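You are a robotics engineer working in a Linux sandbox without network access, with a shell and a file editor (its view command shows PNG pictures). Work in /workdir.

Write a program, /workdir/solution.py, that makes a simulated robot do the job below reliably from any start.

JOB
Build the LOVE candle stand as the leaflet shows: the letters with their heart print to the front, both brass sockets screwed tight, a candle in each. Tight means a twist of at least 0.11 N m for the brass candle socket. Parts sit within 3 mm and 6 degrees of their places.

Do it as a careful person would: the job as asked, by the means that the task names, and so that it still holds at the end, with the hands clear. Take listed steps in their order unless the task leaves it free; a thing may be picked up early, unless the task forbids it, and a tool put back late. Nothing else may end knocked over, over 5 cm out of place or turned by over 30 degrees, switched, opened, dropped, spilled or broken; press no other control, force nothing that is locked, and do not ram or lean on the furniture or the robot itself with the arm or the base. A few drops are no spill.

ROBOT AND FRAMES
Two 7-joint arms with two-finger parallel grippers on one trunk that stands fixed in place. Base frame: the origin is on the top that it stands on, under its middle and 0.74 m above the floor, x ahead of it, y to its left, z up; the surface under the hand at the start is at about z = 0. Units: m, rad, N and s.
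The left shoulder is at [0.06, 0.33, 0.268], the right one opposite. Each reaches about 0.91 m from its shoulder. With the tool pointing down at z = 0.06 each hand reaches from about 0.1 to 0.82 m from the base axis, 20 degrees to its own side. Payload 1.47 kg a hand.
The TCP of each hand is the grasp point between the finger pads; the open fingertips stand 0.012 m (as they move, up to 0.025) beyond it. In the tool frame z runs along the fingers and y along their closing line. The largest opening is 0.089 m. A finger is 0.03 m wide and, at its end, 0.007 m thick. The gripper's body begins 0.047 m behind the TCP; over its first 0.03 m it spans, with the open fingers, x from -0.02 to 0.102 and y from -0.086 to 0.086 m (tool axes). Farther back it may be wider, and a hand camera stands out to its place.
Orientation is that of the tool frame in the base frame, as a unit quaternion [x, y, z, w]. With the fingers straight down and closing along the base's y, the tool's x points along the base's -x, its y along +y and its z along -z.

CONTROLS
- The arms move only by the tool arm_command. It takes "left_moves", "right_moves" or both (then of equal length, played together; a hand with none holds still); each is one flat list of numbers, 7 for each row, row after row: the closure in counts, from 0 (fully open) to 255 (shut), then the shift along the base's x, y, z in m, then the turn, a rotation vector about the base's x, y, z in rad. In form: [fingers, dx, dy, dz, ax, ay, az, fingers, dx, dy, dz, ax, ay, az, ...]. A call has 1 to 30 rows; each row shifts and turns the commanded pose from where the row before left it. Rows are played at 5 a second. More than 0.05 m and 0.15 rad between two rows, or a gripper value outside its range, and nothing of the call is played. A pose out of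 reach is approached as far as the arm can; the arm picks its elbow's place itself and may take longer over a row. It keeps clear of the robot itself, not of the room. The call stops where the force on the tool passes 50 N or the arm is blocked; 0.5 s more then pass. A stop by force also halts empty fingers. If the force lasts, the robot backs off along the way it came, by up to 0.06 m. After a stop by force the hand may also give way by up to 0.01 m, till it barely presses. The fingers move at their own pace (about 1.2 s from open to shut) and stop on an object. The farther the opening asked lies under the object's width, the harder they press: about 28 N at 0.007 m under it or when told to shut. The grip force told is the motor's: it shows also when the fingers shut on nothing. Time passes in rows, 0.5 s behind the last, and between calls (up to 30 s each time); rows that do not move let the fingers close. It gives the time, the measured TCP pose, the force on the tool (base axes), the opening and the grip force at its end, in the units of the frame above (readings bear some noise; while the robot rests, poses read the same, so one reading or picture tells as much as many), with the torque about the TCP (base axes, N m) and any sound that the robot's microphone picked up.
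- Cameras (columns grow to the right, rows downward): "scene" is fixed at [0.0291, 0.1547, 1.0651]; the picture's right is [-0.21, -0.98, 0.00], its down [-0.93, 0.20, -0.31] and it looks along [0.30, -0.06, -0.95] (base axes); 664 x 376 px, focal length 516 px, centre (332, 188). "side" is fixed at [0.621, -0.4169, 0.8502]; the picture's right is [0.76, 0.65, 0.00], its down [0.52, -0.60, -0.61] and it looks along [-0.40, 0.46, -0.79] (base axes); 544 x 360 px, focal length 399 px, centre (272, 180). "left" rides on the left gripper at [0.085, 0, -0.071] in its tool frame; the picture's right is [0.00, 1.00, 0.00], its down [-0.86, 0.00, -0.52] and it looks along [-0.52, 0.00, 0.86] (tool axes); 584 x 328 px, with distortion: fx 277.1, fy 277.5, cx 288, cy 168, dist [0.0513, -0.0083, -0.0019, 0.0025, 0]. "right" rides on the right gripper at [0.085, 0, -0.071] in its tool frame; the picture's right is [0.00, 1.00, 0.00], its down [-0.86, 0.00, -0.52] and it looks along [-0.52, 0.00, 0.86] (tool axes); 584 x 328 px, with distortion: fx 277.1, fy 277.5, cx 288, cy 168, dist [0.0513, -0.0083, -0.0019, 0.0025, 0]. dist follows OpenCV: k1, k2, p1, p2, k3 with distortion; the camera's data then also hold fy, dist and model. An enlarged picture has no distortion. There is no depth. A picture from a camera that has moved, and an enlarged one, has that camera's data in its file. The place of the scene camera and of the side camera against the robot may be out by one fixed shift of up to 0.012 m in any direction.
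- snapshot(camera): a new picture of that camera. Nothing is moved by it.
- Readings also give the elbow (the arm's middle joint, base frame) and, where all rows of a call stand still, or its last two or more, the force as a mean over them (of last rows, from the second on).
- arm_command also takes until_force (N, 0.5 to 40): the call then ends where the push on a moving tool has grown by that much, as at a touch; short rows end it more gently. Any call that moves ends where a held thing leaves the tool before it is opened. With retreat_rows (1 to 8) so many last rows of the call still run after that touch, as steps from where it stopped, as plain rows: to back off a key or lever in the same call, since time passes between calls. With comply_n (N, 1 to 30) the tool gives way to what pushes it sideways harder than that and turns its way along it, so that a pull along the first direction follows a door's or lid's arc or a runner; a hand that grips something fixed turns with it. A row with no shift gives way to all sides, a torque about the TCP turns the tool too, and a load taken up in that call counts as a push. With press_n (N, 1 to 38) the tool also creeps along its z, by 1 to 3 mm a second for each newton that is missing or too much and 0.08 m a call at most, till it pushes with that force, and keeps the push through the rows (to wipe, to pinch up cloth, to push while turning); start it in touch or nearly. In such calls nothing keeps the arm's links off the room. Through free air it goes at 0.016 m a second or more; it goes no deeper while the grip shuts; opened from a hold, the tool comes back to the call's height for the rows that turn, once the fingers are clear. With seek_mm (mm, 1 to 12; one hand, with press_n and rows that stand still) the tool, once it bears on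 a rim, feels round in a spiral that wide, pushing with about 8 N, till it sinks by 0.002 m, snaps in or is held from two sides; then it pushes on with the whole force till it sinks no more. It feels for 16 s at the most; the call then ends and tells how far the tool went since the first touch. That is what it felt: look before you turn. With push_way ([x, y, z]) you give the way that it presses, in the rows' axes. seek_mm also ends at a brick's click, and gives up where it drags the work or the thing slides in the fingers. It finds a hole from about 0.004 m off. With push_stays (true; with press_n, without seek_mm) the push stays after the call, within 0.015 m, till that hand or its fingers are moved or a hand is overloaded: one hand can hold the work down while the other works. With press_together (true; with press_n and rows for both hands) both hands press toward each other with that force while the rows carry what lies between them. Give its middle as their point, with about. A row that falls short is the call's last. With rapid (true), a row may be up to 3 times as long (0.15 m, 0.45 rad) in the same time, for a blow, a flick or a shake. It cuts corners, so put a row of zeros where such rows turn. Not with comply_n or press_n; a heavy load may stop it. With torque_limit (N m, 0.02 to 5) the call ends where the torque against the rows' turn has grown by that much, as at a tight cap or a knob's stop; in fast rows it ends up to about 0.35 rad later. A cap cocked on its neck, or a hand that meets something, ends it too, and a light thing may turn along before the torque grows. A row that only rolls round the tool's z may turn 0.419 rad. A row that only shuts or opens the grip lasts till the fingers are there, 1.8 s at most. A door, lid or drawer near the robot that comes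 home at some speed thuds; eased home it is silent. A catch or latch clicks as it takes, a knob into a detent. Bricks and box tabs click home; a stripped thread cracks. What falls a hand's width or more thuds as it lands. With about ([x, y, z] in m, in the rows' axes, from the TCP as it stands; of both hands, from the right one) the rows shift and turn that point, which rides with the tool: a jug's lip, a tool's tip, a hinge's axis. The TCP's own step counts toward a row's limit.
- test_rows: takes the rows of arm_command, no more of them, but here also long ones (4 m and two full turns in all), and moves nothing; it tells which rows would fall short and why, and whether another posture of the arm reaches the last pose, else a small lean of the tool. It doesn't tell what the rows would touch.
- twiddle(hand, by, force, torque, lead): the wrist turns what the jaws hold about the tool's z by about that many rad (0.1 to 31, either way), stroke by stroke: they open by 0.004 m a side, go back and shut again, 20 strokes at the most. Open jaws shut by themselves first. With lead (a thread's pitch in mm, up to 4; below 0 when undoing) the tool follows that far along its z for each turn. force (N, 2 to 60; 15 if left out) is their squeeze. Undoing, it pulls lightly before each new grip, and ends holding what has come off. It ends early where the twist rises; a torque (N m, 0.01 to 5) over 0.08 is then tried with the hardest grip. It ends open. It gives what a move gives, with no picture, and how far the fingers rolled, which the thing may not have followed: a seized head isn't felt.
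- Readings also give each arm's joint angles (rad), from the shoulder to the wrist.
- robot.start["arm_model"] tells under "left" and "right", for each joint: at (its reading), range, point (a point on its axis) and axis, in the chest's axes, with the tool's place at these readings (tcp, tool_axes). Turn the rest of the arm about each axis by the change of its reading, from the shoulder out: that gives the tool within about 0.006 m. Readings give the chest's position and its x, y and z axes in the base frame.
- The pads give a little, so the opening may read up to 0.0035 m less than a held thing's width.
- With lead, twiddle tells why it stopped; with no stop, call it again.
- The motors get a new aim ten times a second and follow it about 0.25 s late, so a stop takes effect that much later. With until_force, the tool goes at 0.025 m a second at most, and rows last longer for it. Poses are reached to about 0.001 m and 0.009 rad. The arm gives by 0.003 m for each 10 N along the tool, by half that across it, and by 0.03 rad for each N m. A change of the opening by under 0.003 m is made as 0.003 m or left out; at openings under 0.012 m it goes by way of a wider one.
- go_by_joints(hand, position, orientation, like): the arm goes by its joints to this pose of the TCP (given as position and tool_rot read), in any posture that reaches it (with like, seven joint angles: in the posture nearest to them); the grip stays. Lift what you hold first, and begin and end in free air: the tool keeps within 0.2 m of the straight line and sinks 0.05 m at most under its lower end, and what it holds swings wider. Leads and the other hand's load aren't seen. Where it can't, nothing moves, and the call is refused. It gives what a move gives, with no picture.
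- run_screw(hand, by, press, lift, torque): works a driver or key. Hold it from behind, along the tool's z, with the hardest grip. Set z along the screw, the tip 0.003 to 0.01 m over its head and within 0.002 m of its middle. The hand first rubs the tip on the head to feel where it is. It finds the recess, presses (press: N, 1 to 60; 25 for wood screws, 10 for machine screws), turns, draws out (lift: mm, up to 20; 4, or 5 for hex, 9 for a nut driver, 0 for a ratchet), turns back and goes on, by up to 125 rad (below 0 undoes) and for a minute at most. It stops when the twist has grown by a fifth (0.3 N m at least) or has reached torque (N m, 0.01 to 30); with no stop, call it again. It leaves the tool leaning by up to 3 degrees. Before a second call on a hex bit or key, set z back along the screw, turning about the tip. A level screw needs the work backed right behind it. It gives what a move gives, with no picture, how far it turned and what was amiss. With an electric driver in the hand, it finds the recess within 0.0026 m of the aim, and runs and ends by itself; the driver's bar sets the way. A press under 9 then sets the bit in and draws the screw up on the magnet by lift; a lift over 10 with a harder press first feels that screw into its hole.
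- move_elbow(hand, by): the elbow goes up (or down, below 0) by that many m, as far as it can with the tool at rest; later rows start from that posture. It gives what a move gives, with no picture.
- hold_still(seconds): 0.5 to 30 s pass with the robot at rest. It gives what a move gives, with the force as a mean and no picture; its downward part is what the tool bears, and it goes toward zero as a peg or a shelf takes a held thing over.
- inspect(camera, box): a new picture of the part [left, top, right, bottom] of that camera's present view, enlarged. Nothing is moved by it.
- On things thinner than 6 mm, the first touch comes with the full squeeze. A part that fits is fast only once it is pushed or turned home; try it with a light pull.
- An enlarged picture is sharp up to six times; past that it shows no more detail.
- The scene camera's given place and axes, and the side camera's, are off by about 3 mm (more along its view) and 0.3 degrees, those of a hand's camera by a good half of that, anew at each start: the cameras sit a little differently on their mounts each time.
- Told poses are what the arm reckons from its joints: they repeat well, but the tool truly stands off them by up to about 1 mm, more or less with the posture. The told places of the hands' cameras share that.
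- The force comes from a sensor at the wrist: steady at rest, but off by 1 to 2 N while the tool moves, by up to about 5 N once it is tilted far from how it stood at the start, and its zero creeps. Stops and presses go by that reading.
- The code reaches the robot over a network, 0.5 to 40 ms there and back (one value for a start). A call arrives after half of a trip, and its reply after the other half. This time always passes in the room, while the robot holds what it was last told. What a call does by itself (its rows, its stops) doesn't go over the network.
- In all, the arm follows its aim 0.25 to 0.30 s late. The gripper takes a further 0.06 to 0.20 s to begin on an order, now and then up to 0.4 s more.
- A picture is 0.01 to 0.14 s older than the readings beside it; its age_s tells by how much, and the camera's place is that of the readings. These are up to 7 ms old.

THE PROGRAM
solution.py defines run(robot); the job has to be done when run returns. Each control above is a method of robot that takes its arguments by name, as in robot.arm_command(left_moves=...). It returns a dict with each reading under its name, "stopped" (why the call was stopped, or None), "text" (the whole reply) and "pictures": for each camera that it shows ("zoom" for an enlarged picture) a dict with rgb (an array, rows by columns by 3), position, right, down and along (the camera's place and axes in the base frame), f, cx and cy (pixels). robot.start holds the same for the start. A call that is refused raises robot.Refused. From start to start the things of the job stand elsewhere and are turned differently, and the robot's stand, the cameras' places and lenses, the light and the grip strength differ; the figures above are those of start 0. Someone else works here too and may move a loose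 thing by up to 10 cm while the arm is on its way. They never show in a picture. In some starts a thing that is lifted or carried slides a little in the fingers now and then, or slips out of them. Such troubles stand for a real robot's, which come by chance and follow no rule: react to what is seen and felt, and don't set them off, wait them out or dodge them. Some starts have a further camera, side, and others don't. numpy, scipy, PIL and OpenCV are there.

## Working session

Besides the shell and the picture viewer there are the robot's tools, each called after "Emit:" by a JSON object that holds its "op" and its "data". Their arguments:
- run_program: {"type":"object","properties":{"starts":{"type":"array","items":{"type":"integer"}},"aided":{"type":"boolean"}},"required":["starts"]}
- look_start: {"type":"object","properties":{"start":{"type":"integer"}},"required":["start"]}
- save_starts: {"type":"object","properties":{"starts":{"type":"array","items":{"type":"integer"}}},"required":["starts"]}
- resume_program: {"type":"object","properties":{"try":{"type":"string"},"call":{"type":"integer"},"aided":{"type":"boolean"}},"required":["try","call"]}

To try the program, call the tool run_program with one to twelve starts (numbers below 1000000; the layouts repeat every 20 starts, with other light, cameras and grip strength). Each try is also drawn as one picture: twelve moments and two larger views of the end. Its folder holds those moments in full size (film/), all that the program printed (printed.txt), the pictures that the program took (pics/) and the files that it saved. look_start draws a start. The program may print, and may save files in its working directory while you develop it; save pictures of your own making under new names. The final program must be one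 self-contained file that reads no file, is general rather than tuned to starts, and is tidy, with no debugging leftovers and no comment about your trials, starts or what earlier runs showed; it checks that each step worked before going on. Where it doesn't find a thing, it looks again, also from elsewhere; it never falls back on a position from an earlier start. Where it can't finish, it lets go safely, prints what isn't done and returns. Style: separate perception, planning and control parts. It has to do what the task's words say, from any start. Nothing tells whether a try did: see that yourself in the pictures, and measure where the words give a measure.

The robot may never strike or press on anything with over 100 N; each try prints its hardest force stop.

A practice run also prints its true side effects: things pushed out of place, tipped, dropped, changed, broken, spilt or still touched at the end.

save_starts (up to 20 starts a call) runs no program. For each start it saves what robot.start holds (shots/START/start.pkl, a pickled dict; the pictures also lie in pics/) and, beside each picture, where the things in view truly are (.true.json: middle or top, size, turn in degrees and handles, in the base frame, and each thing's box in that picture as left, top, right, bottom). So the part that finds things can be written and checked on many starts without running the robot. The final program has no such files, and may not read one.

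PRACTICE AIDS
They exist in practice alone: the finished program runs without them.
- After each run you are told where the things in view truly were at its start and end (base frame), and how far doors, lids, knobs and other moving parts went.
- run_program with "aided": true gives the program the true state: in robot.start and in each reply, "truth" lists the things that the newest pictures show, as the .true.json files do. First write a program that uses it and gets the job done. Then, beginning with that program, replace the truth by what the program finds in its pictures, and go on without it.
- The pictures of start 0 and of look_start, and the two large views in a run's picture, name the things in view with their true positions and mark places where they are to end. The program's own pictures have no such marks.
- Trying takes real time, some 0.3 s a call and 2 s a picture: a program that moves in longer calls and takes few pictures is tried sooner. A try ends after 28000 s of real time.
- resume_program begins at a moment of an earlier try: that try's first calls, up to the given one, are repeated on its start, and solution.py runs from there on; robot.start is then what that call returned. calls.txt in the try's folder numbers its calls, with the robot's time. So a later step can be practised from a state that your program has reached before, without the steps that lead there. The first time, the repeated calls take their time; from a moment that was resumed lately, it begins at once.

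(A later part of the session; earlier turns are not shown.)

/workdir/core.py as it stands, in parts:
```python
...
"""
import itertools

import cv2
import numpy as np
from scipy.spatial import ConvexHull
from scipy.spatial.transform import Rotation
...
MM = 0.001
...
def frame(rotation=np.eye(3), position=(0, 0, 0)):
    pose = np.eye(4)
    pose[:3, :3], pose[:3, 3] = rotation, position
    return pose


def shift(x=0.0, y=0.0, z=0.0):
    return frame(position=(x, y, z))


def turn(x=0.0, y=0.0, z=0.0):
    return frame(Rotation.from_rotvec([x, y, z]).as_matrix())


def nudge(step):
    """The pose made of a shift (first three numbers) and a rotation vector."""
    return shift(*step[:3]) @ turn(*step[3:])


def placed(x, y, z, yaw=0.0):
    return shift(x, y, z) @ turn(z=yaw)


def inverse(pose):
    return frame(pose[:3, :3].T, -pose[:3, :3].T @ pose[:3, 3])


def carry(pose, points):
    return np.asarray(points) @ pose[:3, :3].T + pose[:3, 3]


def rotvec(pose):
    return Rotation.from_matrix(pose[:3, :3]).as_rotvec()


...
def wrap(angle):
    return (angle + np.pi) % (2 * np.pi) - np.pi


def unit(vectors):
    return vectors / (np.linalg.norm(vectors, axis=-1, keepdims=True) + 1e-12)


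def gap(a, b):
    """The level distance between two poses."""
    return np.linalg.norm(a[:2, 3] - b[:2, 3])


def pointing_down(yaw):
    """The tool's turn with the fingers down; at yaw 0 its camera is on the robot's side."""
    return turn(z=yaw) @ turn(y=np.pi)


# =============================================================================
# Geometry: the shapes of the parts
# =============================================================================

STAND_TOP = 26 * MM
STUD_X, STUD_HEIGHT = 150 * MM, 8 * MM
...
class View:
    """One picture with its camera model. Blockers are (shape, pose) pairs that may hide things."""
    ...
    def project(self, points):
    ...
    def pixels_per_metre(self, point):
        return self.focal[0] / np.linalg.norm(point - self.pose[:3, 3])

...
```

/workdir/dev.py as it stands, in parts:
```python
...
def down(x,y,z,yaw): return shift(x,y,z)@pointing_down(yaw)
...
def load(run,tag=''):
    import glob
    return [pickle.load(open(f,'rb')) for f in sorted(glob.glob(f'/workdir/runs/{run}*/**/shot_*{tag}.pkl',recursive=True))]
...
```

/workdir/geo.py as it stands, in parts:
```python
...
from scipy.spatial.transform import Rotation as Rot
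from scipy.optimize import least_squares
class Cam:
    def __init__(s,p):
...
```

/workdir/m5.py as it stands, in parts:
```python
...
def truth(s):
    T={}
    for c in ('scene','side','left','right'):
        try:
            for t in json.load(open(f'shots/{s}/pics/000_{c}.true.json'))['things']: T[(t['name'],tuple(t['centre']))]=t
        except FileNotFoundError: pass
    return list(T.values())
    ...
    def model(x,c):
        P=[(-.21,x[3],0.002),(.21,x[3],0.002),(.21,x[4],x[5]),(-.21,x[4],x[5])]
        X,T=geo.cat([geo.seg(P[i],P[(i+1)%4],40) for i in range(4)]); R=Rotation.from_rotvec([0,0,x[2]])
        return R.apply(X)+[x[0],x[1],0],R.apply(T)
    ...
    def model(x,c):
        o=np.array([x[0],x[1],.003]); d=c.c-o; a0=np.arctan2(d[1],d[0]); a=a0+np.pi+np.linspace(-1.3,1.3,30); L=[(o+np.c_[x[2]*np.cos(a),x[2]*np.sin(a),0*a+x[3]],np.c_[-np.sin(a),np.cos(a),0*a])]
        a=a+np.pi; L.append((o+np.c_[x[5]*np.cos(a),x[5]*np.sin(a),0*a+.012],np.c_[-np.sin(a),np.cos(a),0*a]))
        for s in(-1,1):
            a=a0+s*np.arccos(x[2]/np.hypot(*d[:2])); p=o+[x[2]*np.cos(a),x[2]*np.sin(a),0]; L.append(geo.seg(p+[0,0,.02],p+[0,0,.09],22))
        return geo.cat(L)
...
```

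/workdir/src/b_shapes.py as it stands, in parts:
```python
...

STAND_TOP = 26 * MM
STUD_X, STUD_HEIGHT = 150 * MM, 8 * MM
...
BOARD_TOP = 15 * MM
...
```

View /workdir/tmp/a.png

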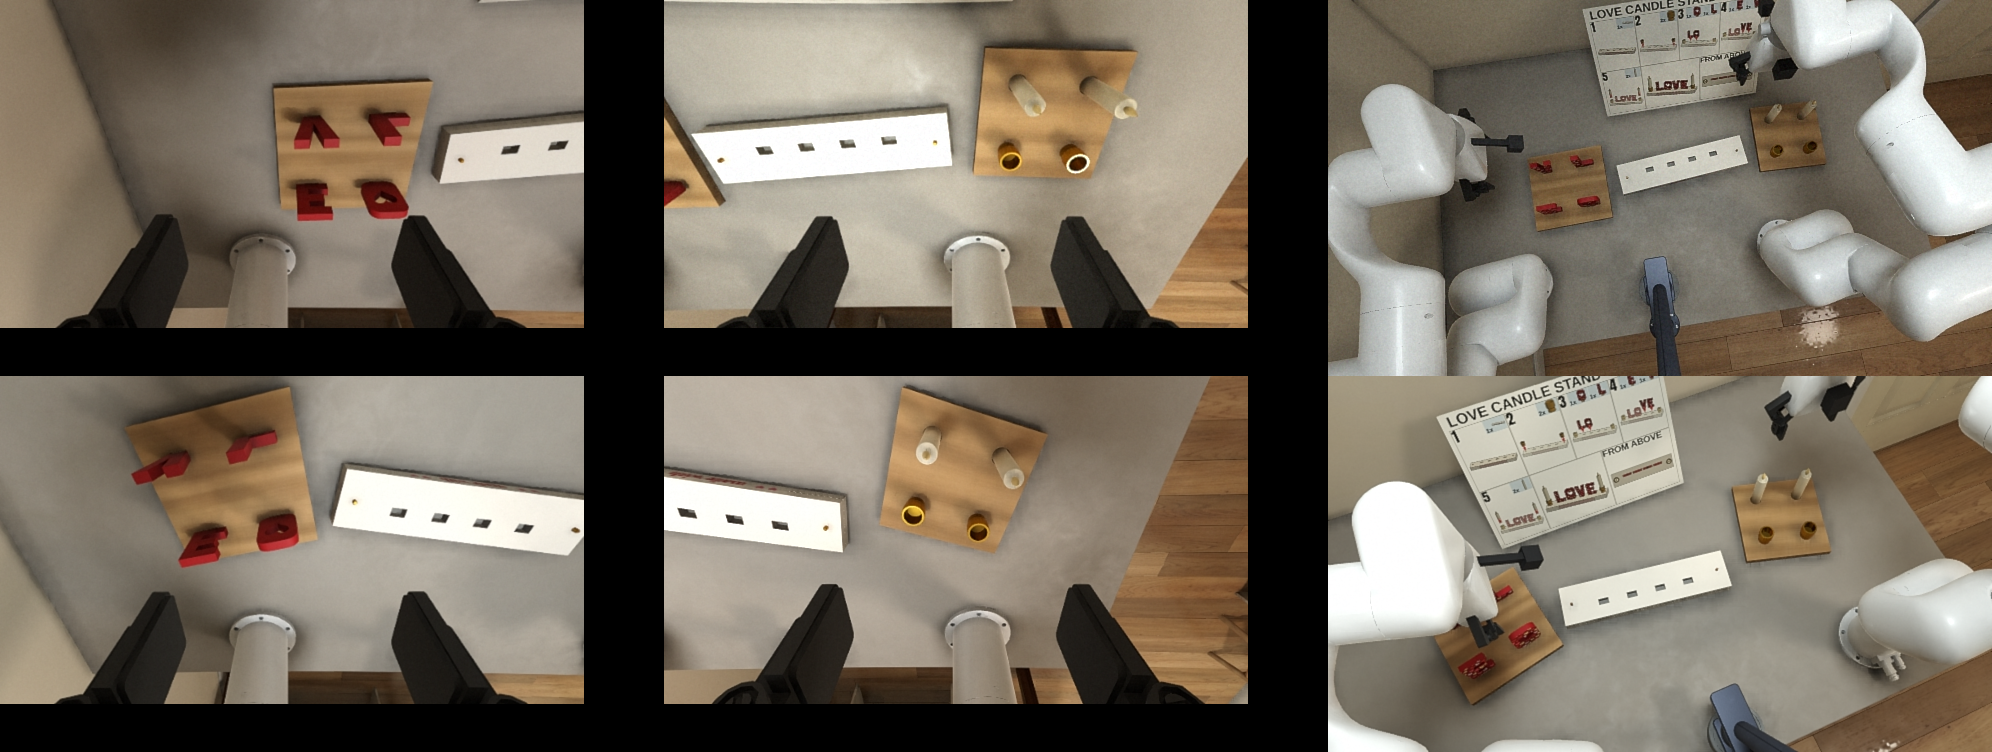

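```bash
cd /workdir; python3 - <<'EOF'
p='src/b_shapes.py'; s=open(p).read()
a=s.index('STAND_TOP = ')
s=s[:a]+'''STAND_TOP, BOARD_TOP = 27 * MM, 15 * MM
STUD_X, STUD_HEIGHT, THREAD_LENGTH, THREAD_PITCH = 150 * MM, 7 * MM, 4.2 * MM, 1 * MM
SLOT_X, SLOT_Y = {"L": -87 * MM, "O": -29 * MM, "V": 29 * MM, "E": 87 * MM}, 8 * MM
LETTER_HEIGHT, LETTER_THICKNESS, TENON = 72 * MM, 12 * MM, 11 * MM
SOCKET_HEIGHT, SOCKET_RADIUS, SOCKET_FLOOR = 34 * MM, 14.9 * MM, 12 * MM
CANDLE_BODY, CANDLE_HEIGHT, CANDLE_RADIUS = 98.2 * MM, 119 * MM, 10.5 * MM
CANDLE_HOLE_FLOOR = 3 * MM
FULL_OPENING = 88.7 * MM


class Solid:
    """A convex piece of a shape."""

    def __init__(self, corners):
        self.corners = np.asarray(corners, float)
        self.hull = ConvexHull(self.corners)
        self.planes = np.unique(self.hull.equations.round(6), axis=0)

    def hides(self, eye, points, margin):
        """Which of the points' lines of sight cross the piece, grown by the margin."""
        at_eye = self.planes[:, :3] @ eye + self.planes[:, 3] - margin
        rate = (points - eye) @ self.planes[:, :3].T
        crossing = -at_eye / np.where(np.abs(rate) < 1e-12, 1e-12, rate)
        enters = np.where(rate < 0, crossing, 0.0).max(axis=1)
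        leaves = np.where(rate > 0, crossing, 1.0).min(axis=1)
        return enters < np.minimum(leaves, 1.0)

    def distance(self, points):
        return (points @ self.planes[:, :3].T + self.planes[:, 3]).max(axis=1)

    def skin(self, spacing):
        """Points spread over its surface."""
        points = []
        for a, b, c in self.corners[self.hull.simplices]:
            n = int(max(np.linalg.norm(b - a), np.linalg.norm(c - a), np.linalg.norm(c - b)) / spacing) + 1
            i, j = np.triu_indices(n + 1)
            points.append(a + np.outer(i, b - a) / n + np.outer(n - j, c - a) / n)
        points = np.vstack(points)
        return points[np.unique(np.round(points / spacing * 1.5), axis=0, return_index=True)[1]]


class Shape:
    """A thing as the cameras see it.

    edges: sharp edges, as (points, tangents). walls: round walls about z, as (r0, z0, r1, z1).
    bends: faint edges, which show only in outline, as (points, tangents, normal, normal).
    """

    def __init__(self, name, colour, solids, edges=(), walls=(), bends=(), grain=7 * MM):
        self.name, self.colour, self.grain = name, colour, grain
        self.edges, self.walls, self.bends = list(edges), walls, bends
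        self.solids = [Solid(s) for s in solids]
        self.corners = np.vstack([s.corners for s in self.solids])
        self.middle = (self.corners.min(axis=0) + self.corners.max(axis=0)) / 2
        self.radius = np.linalg.norm(self.corners - self.middle, axis=1).max()

    @functools.cached_property
    def skin(self):
        return np.vstack([s.skin(self.grain) for s in self.solids])

    @functools.cached_property
    def core(self):
        """Some points well inside the shape, at which its colour can be read."""
        mixes = np.random.default_rng(0)
        return np.vstack([mixes.dirichlet(np.full(len(s.corners), 3 / len(s.corners)), 16 // len(self.solids))
                          @ (0.8 * s.corners + 0.2 * s.corners.mean(axis=0)) for s in self.solids])

    def hides(self, eye, points, margin):
        return np.any([s.hides(eye, points, margin) for s in self.solids], axis=0)

    def contour(self, eye):
        """Points and tangents of the edges that show from eye, all in the shape's own frame."""
        pieces = self.edges + [(p, t) for p, t, m, n in self.bends if (m @ (eye - p[0])) * (n @ (eye - p[0])) < 0]
        bearing, reach = np.arctan2(eye[1], eye[0]), np.hypot(eye[0], eye[1])
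        for r0, z0, r1, z1 in self.walls:
            radius_at_eye = r0 + (r1 - r0) * (eye[2] - z0) / (z1 - z0)
            if abs(radius_at_eye) < 0.95 * reach:
                for a in bearing + np.array([-1, 1]) * np.arccos(radius_at_eye / reach):
                    c, s = np.cos(a), np.sin(a)
                    pieces.append(line((r0 * c, r0 * s, z0), (r1 * c, r1 * s, z1)))
        points, tangents = (np.vstack(p) for p in zip(*pieces))
        shown = ~self.hides(eye, points, -0.1 * MM)
        return points[shown], tangents[shown]


def line(a, b, spacing=1.5 * MM):
    a, b = np.asarray(a, float), np.asarray(b, float)
    count = max(1, int(np.linalg.norm(b - a) / spacing))
    steps = (np.arange(count) + 1) / (count + 1)
    return a + steps[:, None] * (b - a), np.tile(unit(b - a), (count, 1))


def loop(corners, spacing=1.5 * MM):
    return [line(a, b, spacing) for a, b in zip(corners, np.roll(corners, -1, axis=0))]


def circle(radius, z, count=48):
    a = np.arange(count) * 2 * np.pi / count
    return np.c_[radius * np.cos(a), radius * np.sin(a), np.full(count, z)], np.c_[-np.sin(a), np.cos(a), 0 * a]


def rectangle(x, y, length, width):
    return np.array([(x + i * length / 2, y + j * width / 2, 0) for i, j in ((-1, -1), (1, -1), (1, 1), (-1, 1))])


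def block(xs, ys, zs):
    return np.array(list(itertools.product(xs, ys, zs)))


def drum(*rings):
    return np.vstack([circle(radius, z, 24)[0] for radius, z in rings])


def make_stand():
    """Origin: the middle of its top. x runs the way the word reads; the slots lie toward the back, +y."""
    edges = loop(rectangle(0, 0, 0.34, 0.08), 5 * MM)
    for x in SLOT_X.values():
        edges += loop(rectangle(x, SLOT_Y, 20.55 * MM, 12.55 * MM))
    return Shape("stand", "white", [block((-0.17, 0.17), (-0.04, 0.04), (-STAND_TOP, 0))], edges)


def make_board(name, side):
    """Origin: the middle of its top."""
    half = (-side / 2, side / 2)
    return Shape(name, "wood", [block(half, half, (-BOARD_TOP, 0))], loop(rectangle(0, 0, side, side), 6 * MM))


def make_leaflet():
    """Origin: the middle of the sheet's lower edge. It leans back toward +y."""
    sheet = np.array([(-0.21, 0, 0), (0.21, 0, 0), (0.21, 0.155, 0.265), (-0.21, 0.155, 0.265)])
    prop = [(-0.21, 0.193, 0), (0.21, 0.193, 0)]
    return Shape("leaflet", "pale", [np.vstack([sheet, prop])], loop(sheet, 10 * MM), grain=15 * MM)


def make_letter(name, outline, pieces, hole=()):
    """Origin: the middle of the tenon's root. x runs as read, the print faces -y. Sizes in mm."""
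    def face(corners, side):
        return np.array([(x * MM, side * LETTER_THICKNESS / 2, z * MM) for x, z in corners])

    tenon = [(-10, 0), (-10, -TENON / MM), (10, -TENON / MM), (10, 0)]
    outline = list(outline) + tenon
    edges = [e for side in (-1, 1) for ring in (outline, hole) if len(ring) for e in loop(face(ring, side))]
    front, back, bends = face(outline, -1), face(outline, 1), []
    normals = unit(np.cross((0, 1, 0), np.roll(front, -1, axis=0) - front))
    for a, b, m, n in zip(front, back, normals, np.roll(normals, 1, axis=0)):
        if m @ n < 0.7:
            edges.append(line(a, b))
        else:
            bends.append((*line(a, b), m, n))
    solids = [np.vstack([face(p, -1), face(p, 1)]) for p in list(pieces) + [tenon]]
    return Shape(name, "red", solids, edges, bends=bends)


def make_letters():
    """Each outline runs from the tenon's right round to its left."""
    def bar(x0, x1, z0, z1):
        return [(x0, z0), (x1, z0), (x1, z1), (x0, z1)]

    ring = [(x + 16 * np.cos(a), z + 16 * np.sin(a))
            for k, (x, z) in enumerate([(10, 16), (10, 56), (-10, 56), (-10, 16)])
            for a in (k - 1 + np.linspace(0, 1, 7)) * np.pi / 2]
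    half_heart = [(7, 30), (13, 36.5), (15.8, 42), (15.8, 47), (13, 51), (8, 52.5), (3, 51)]
    heart = [(0, 22.5)] + half_heart + [(0, 47)] + [(-x, z) for x, z in half_heart[::-1]]
    return {
        "L": make_letter("L", [(24, 0), (24, 18), (-5, 18), (-5, 72), (-24, 72), (-24, 0)],
                         [bar(-24, 24, 0, 18), bar(-24, -5, 0, 72)]),
        "O": make_letter("O", ring[1:-1], [ring], heart),
        "V": make_letter("V", [(12, 0), (26, 72), (8, 72), (0, 23), (-8, 72), (-26, 72), (-12, 0)],
                         [[(s * 12, 0), (s * 26, 72), (s * 8, 72), (-s * 3.75, 0)] for s in (-1, 1)]),
        "E": make_letter("E", [(24, 0), (24, 16), (-6, 16), (-6, 28), (16, 28), (16, 44), (-6, 44), (-6, 56),
                               (24, 56), (24, 72), (-24, 72), (-24, 0)],
                         [bar(-24, -6, 0, 72), bar(-24, 24, 0, 16), bar(-24, 16, 28, 44), bar(-24, 24, 56, 72)]),
    }


def make_socket():
    """Origin: the middle of its foot."""
    solids = [drum((SOCKET_RADIUS, 14 * MM), (SOCKET_RADIUS, 33 * MM), (14.5 * MM, SOCKET_HEIGHT)),
              drum((12.8 * MM, 0), (11 * MM, 14 * MM))]
    edges = [circle(14.5 * MM, SOCKET_HEIGHT), circle(11.8 * MM, SOCKET_HEIGHT), circle(12.8 * MM, 0)]
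    return Shape("socket", "brass", solids, edges, [(SOCKET_RADIUS, 15 * MM, SOCKET_RADIUS, 33 * MM)])


def make_candle():
    """Origin: the middle of its foot."""
    flame = [(2 * MM, CANDLE_BODY), (4 * MM, 106.5 * MM), (0.6 * MM, CANDLE_HEIGHT)]
    solids = [drum((CANDLE_RADIUS, 0), (CANDLE_RADIUS, CANDLE_BODY)), drum(*flame)]
    edges = [circle(CANDLE_RADIUS, CANDLE_BODY), circle(CANDLE_RADIUS, 0)]
    walls = [(CANDLE_RADIUS, 0, CANDLE_RADIUS, CANDLE_BODY), flame[0] + flame[1], flame[1] + flame[2]]
    return Shape("candle", "pale", solids, edges, walls)


def finger_reach(opening):
    """How far the fingertips stand beyond the TCP; they swing forward as they close."""
    return np.sqrt(0.055 ** 2 - (opening / 2 - 0.0089) ** 2) - 0.030


@functools.lru_cache(maxsize=None)
def make_hand(opening_mm, with_body=True):
    """The fingers with their links, and the gripper's body, wrist and camera, in the tool frame."""
    half, tip = opening_mm * MM / 2, finger_reach(opening_mm * MM)

    def finger(side, *sections):
        return np.vstack([block((-x, x), (side * half, side * (half + y)), (tip - z,)) for x, y, z in sections])

    solids = [finger(s, (0.015, 0.008, 0), (0.015, 0.014, 0.010), (0.016, 0.016, 0.040)) for s in (-1, 1)]
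    solids += [finger(s, (0.016, 0.016, 0.036), (0.018, 0.028, 0.046), (0.02, 0.044, 0.085)) for s in (-1, 1)]
    if with_body:
        solids += [block((-0.02, 0.02), (-half - 0.042, half + 0.042), (-0.077, -0.047)),
                   block((-0.04, 0.04), (-0.065, 0.065), (-0.18, -0.077)),
                   block((0.06, 0.125), (-0.025, 0.025), (-0.14, -0.058)),
                   drum((0.06, -0.18), (0.06, -0.30))]
    return Shape("hand", "black", solids)


STAND, LEAFLET, SOCKET, CANDLE, LETTERS = make_stand(), make_leaflet(), make_socket(), make_candle(), make_letters()
LETTER_BOARD, CANDLE_BOARD = make_board("letter board", 0.20), make_board("candle board", 0.18)


'''
open(p,'w').write(s)
p='src/a_geometry.py'; s=open(p).read()
s=s.replace("import itertools\n","import functools\nimport itertools\n").replace("from scipy.spatial import ConvexHull","from scipy.optimize import least_squares\nfrom scipy.spatial import ConvexHull")
s=s.replace('''def gap(a, b):''','''def raised(pose, height):
    return shift(z=height) @ pose


def gap(a, b):''')
s=s.replace('''    return turn(z=yaw) @ turn(y=np.pi)
''','''    return turn(z=yaw) @ turn(y=np.pi)


def heading_of(tool):
    """The yaw of a tool, also of a leaning one, as pointing_down takes it."""
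    x, y, z, w = Rotation.from_matrix((tool @ turn(y=np.pi))[:3, :3]).as_quat()
    return wrap(2 * np.arctan2(z, w))
''')
open(p,'w').write(s)
EOF
cat > src/e_planning.py <<'EOF'
# =============================================================================
# Planning: arm postures
# =============================================================================

class Kinematics:
    """One arm's joints, from the model that the robot gives of itself."""

    ELBOW_OUT = 0.42
    LIMIT_MARGINS = np.array([0.3, 0.3, 0.3, 0.1, 0.3, 0.3, 0.45])

    def __init__(self, model, chest):
        self.rest = np.array(model["at"])
        self.low, self.high = np.array(model["range"]).T
        self.points = carry(chest, model["point"])
        self.axes = unit(np.array(model["axis"]) @ chest[:3, :3].T)
        axes = Rotation.from_matrix(np.array(model["tool_axes"]).T).as_matrix()
        self.tool = chest @ frame(axes, model["tcp"])
        self.shoulder = self.points[0]

    def forward(self, joints):
        """The tool's pose, and each joint's place and axis."""
        chain, points, axes = np.eye(4), [], []
        for point, axis, angle in zip(self.points, self.axes, joints - self.rest):
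            points.append(carry(chain, point))
            axes.append(chain[:3, :3] @ axis)
            spin = cv2.Rodrigues(axis * angle)[0]
            chain = chain @ frame(spin, point - spin @ point)
        return chain @ self.tool, np.array(points), np.array(axes)

    def strain(self, joints, tool, seed):
        """What a posture lacks: the tool off its pose, joints near their ends, the elbow out or low."""
        reached, points, _ = self.forward(joints)
        twist = cv2.Rodrigues(reached[:3, :3] @ tool[:3, :3].T)[0].ravel()
        near_end = np.maximum(0, 1 - np.minimum(joints - self.low, self.high - joints) / self.LIMIT_MARGINS)
        elbow = points[3]
        return np.r_[(reached[:3, 3] - tool[:3, 3]) / MM, 300 * twist, 2 * near_end,
                     max(0, abs(elbow[1]) - self.ELBOW_OUT) / 0.015, max(0, 0.18 - abs(elbow[1])) / 0.05,
                     0.5 * joints[2], 0.05 * (joints - seed)]

    def posture(self, tool, seed=None):
        """Joint angles that hold the tool at its pose, near the seed if there is one, and their cost."""
        seeds = [seed] if seed is not None else self._seeds(tool)
        fits = [least_squares(self.strain, np.clip(s, self.low + 0.01, self.high - 0.01), args=(tool, s),
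                              bounds=(self.low, self.high), max_nfev=40, ftol=1e-3) for s in seeds]
        best = min(fits, key=lambda f: f.cost)
        return best.x, best.cost

    def _seeds(self, tool):
        bearing = self.bearing(tool)
        for swing in (0.1, 0.9):
            joints = np.array([self.axes[0][2] * bearing, -0.5, swing, 2.4, 0.0, 1.2, 0.0])
            joints[6] = wrap(self.wrist_sense * (heading_of(tool) - heading_of(self.forward(joints)[0])))
            yield joints

    @property
    def wrist_sense(self):
        """+1 if the last joint turns a tool that points down anticlockwise, else -1."""
        return -np.sign(self.axes[6] @ self.tool[:3, 2])

    def bearing(self, tool):
        return np.arctan2(*(tool[:2, 3] - self.shoulder[:2])[::-1])

    def spin_between(self, tool, joints, goal, goal_joints):
        """The yaw from one pose to the next, the way round that the wrist's range allows."""
        about = self.wrist_sense * (goal_joints[6] - joints[6]) + self.bearing(goal) - self.bearing(tool)
        return about + wrap(heading_of(goal) - heading_of(tool) - about)


# =============================================================================
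# Planning: paths that keep clear
# =============================================================================

def between(start, goal, spin=None, stride=0.04):
    """Poses along a straight move, each within a row's reach of the last; spin is its yaw."""
    spin = wrap(heading_of(goal) - heading_of(start)) if spin is None else spin
    lean = rotvec(turn(z=-spin) @ goal @ inverse(start))
    way = goal[:3, 3] - start[:3, 3]
    count = int(max(np.linalg.norm(way) / stride, (abs(spin) + np.linalg.norm(lean)) / 0.14)) + 1
    return [frame((turn(z=t * spin) @ turn(*t * lean) @ start)[:3, :3], start[:3, 3] + t * way)
            for t in np.arange(1, count + 1) / count]


class Obstacles:
    """The table and the things on it, as points that the hand and its load keep away from."""

    def __init__(self, things):
        self.points = np.vstack([np.zeros((0, 3))] + [carry(pose, shape.skin) for shape, pose in things])

    def clearance(self, tools, opening, load=None):
        """The least room around the hand over these poses. A load is (shape, pose in the tool)."""
        bodies = [(make_hand(round(opening / MM)), np.eye(4))] + ([load] if load else [])
        least = 0.1
        for tool, (shape, offset) in itertools.product(tools, bodies):
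            least = min(least, carry(tool @ offset, shape.corners)[:, 2].min())
            local = carry(inverse(tool @ offset), self.points)
            for solid in shape.solids:
                low, high = solid.corners.min(axis=0) - 0.03, solid.corners.max(axis=0) + 0.03
                near = local[np.all((local > low) & (local < high), axis=1)]
                least = min(least, solid.distance(near).min(initial=0.03))
        return least

    def crossing_height(self, start, goal, spin, opening, load=None):
        """The lowest height of the TCP at which the hand can cross from over start to over goal."""
        for height in np.arange(max(start[2, 3], goal[2, 3]), 0.36, 0.015):
            ends = raised(start, height - start[2, 3]), raised(goal, height - goal[2, 3])
            if self.clearance(between(*ends, spin, 0.02), opening, load) > 0.015:
                return height
        return max(0.36, start[2, 3], goal[2, 3])


EOF
cat > src/g_control.py <<'EOF'
# =============================================================================
# Control: one arm with its gripper and camera
# =============================================================================

class Setback(Exception):
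    """A step did not go as planned."""


class Arm:
    """Moves one hand and takes its pictures. The readings are shared between both arms."""

    MAX_ROWS = 30

    def __init__(self, robot, readings, side):
        self.robot, self.readings, self.side = robot, readings, side
        chest = frame(np.array(readings["chest axes"]).T, readings["chest position"])
        self.kinematics = Kinematics(readings["arm_model"][side], chest)
        self.aim, self.closure, self.load = self.tool, 0.0, None
        self.mount_error = np.eye(4)
        wide = View(readings["pictures"][side])
        self.mount, self.wide = inverse(self.tool) @ wide.told, wide

    def _reading(self, name):
        return np.array(self.readings[f"{self.side}_{name}"])

    @property
    def tool(self):
        return frame(Rotation.from_quat(self._reading("tool_rot")).as_matrix(), self._reading("position"))

    @property
    def joints(self):
        return self._reading("joint angles")

    @property
    def opening(self):
        return float(self._reading("width"))

    @property
    def force(self):
        return self._reading("ft_force")

    @property
    def twist(self):
        return self._reading("torque")[2]

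    @property
    def load_pose(self):
        return self.tool @ self.load[1]

    def _note(self, reply):
        self.readings.update({k: v for k, v in reply.items() if k != "pictures"})
        return reply["stopped"]

    def _rows(self, start, poses):
        steps = [np.r_[self.closure, b[:3, 3] - a[:3, 3], rotvec(b @ inverse(a))]
                 for a, b in zip([start] + poses, poses)]
        return {f"{self.side}_moves": np.concatenate(steps).tolist()}

    def follow(self, poses, **options):
        """Plays a row for each pose, and tells why it stopped, if it did.

        The joints settle a little off their aim, so the aim is only drawn toward the reading.
        """
        for k in range(0, len(poses), self.MAX_ROWS):
            part = poses[k:k + self.MAX_ROWS]
            stopped = self._note(self.robot.arm_command(**self._rows(self.aim, part), **options))
            lag = inverse(part[-1]) @ self.tool
            if stopped or np.linalg.norm(lag[:3, 3]) > 2 * MM or np.linalg.norm(rotvec(lag)) > 0.03:
                self.aim = self.tool
            else:
                self.aim = part[-1] @ nudge(0.3 * np.r_[lag[:3, 3], rotvec(lag)])
            if stopped:
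                return stopped
        return None

    def move(self, goals, spin=None, stride=0.04, **options):
        """Goes straight from goal to goal, or raises a Setback. Spin is the yaw on the longest turn."""
        poses, start = [], self.aim
        for goal in goals:
            turning = spin is not None and abs(wrap(heading_of(goal) - heading_of(start) - spin)) < 0.05
            poses += between(start, goal, spin if turning else None, stride)
            start, spin = goal, None if turning else spin
        stopped = self.follow(poses + [start], **options)
        miss = inverse(start) @ self.tool
        if stopped or np.linalg.norm(miss[:3, 3]) > 5 * MM or np.linalg.norm(rotvec(miss)) > 0.05:
            raise Setback(f"the {self.side} hand did not get there: {stopped or 'out of reach'}")

    def rest(self, rows=2, **options):
        return self.follow([self.aim] * rows, **options)

    def set_opening(self, opening):
        self.closure = float(np.clip(255 * (1 - opening / FULL_OPENING), 0, 255))
        self.rest(1)

    def adopt(self, joints):
        """Swings the elbow to a posture's side, the tool ending where it is."""
        goal = self.aim
        try:
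            self._note(self.robot.go_by_joints(
                hand=self.side, position=goal[:3, 3].tolist(),
                orientation=Rotation.from_matrix(goal[:3, :3]).as_quat().tolist(), like=joints.tolist()))
        except self.robot.Refused:
            return
        self.aim = self.tool

    def look(self, point=None, radius=None):
        """The hand camera's whole picture, or the part of it around a point, enlarged."""
        if point is None:
            picture = self.robot.snapshot(camera=self.side)["pictures"][self.side]
        else:
            self.wide.pose = self.tool @ self.mount @ self.mount_error
            size = self.wide.size
            share = np.clip(2 * radius * self.wide.pixels_per_metre(point) / size[1], 0.2, 0.95)
            corner = np.clip(self.wide.project(point) - share * size / 2, 0, (1 - share) * size)
            box = [int(v) for v in np.r_[corner, corner + share * size]]
            picture = self.robot.inspect(camera=self.side, box=box)["pictures"]["zoom"]
        return View(picture, self.mount_error, [(make_hand(round(self.opening / MM), False), self.tool)])


EOF
cat > build.sh <<'EOF'
cd /workdir; cat src/*.py > core.py
EOF
sh build.sh
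sed -i 's/make_fingers(s.s\[cam+._width.\])/make_hand(round(1000*s.s[cam+"_width"]),False)/; s/make_fingers(s\[.state.\]\[s\[.cam.\]+._width.\])/make_hand(round(1000*s["state"][s["cam"]+"_width"]),False)/; s/=="fingers"/=="hand"/; s/==.fingers.:/=="hand":/' dev.py
cat > t_ik.py <<'EOF'
from dev import *
import time
from m5 import truth
for s in (2,3,8,9,13,14,0):
    d=pickle.load(open(f'shots/{s}/start.pkl','rb'))
    arm=Arm(None,d,'left'); K=arm.kinematics
    for t in truth(s):
        if t['name'][-2:] in(' e',' o'):
            t0=time.time(); T=placed(*t['centre'][:2],.055,np.radians(t['yaw']))@pointing_down(np.pi); q,c=K.posture(T)
            print(s,t['name'][-1],t['centre'][:2],q.round(2),round(c,2),K.forward(q)[1][3].round(2),round(time.time()-t0,2))
EOF
python3 t_ik.py
cat > solution.py <<'EOF'
import sys; sys.path.insert(0,'/workdir')
from dev import *
def run(robot):
    R=dict(robot.start); arms={h:Arm(robot,R,h) for h in ('left','right')}; out=[]
    def go(a,T):
        q,c=a.kinematics.posture(T); a.move([T],a.kinematics.spin_between(a.tool,a.joints,T,q))
        e=np.linalg.norm(a.kinematics.forward(q)[1][3]-a._reading('elbow'))
        if e>0.05: a.adopt(q)
        print(a.side,round(c,2),q.round(2),round(e,3),a.joints,a._reading('elbow'),R['time_s'],a.tool[:3,3])
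    for h,sg in (('left',1),('right',-1)):
        a=arms[h]; p=a.tool[:3,3]; a.move([down(min(p[0],.40),p[1],.32,0)])
        go(a,down(.42,.30*sg,.30,np.pi)); out.append(a.look())
    out.append(View(robot.snapshot(camera='scene')['pictures']['scene']))
    for h,sg in (('left',1),('right',-1)):
        a=arms[h]; go(a,down(.45,.10*sg,.30,np.pi+sg*.5)); out.append(a.look()); go(a,down(.42,.30*sg,.30,np.pi))
    pickle.dump(([(v.rgb,v.told,v.focal,v.centre,v.distortion,[b[1] for b in v.blockers]) for v in out]),open('views.pkl','wb'))
EOF
```

```text
2 o [0.244, 0.206] [ 0.03 -0.66  0.8   3.06  0.73  0.72 -1.33] 0.09 [-0.09  0.3   0.52] 0.06
2 e [0.231, 0.306] [-0.66 -1.75  1.37  3.15  1.37  1.74 -2.11] 2.87 [-0.14  0.11  0.23] 0.05
3 o [0.269, 0.298] [-0.57 -0.88  1.04  3.07  0.99  0.92 -1.71] 0.15 [-0.09  0.18  0.47] 0.08
3 e [0.235, 0.393] [-0.91 -1.    0.94  3.16  0.95  0.99 -2.14] 2.8 [-0.05  0.12  0.45] 0.04
8 o [0.24, 0.309] [-0.59 -1.29  1.17  3.15  1.17  1.28 -2.17] 2.11 [-0.14  0.14  0.37] 0.05
8 e [0.24, 0.41] [-0.97 -0.87  0.88  3.13  0.87  0.88 -2.53] 1.51 [-0.02  0.14  0.48] 0.04
9 o [0.24, 0.26] [-0.45 -1.31  1.24  3.1   1.23  1.33 -1.98] 0.52 [-0.17  0.16  0.36] 0.07
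9 e [0.24, 0.36] [-0.78 -1.11  1.04  3.16  1.05  1.1  -2.37] 2.85 [-0.09  0.12  0.42] 0.04
13 o [0.24, 0.16] [ 0.56 -0.42  0.26  3.02  0.2   0.54 -0.95] 0.01 [-0.01  0.36  0.56] 0.04
13 e [0.24, 0.26] [-0.45 -1.32  1.24  3.1   1.23  1.33 -1.98] 0.53 [-0.17  0.16  0.36] 0.07
14 o [0.239, 0.144] [ 0.67 -0.37  0.17  2.98  0.12  0.52 -0.81] 0.0 [0.01 0.36 0.56] 0.04
14 e [0.236, 0.244] [-0.41 -1.37  1.28  3.08  1.27  1.39 -1.88] 0.32 [-0.18  0.17  0.34] 0.08
0 o [0.294, 0.39] [-0.43 -0.45  0.24  3.04  0.2   0.55 -1.87] 0.01 [-0.01  0.28  0.55] 0.03
0 e [0.284, 0.491] [-0.73 -0.29  0.12  2.93  0.07  0.51 -2.16] 0.0 [0.04 0.3  0.56] 0.03
```

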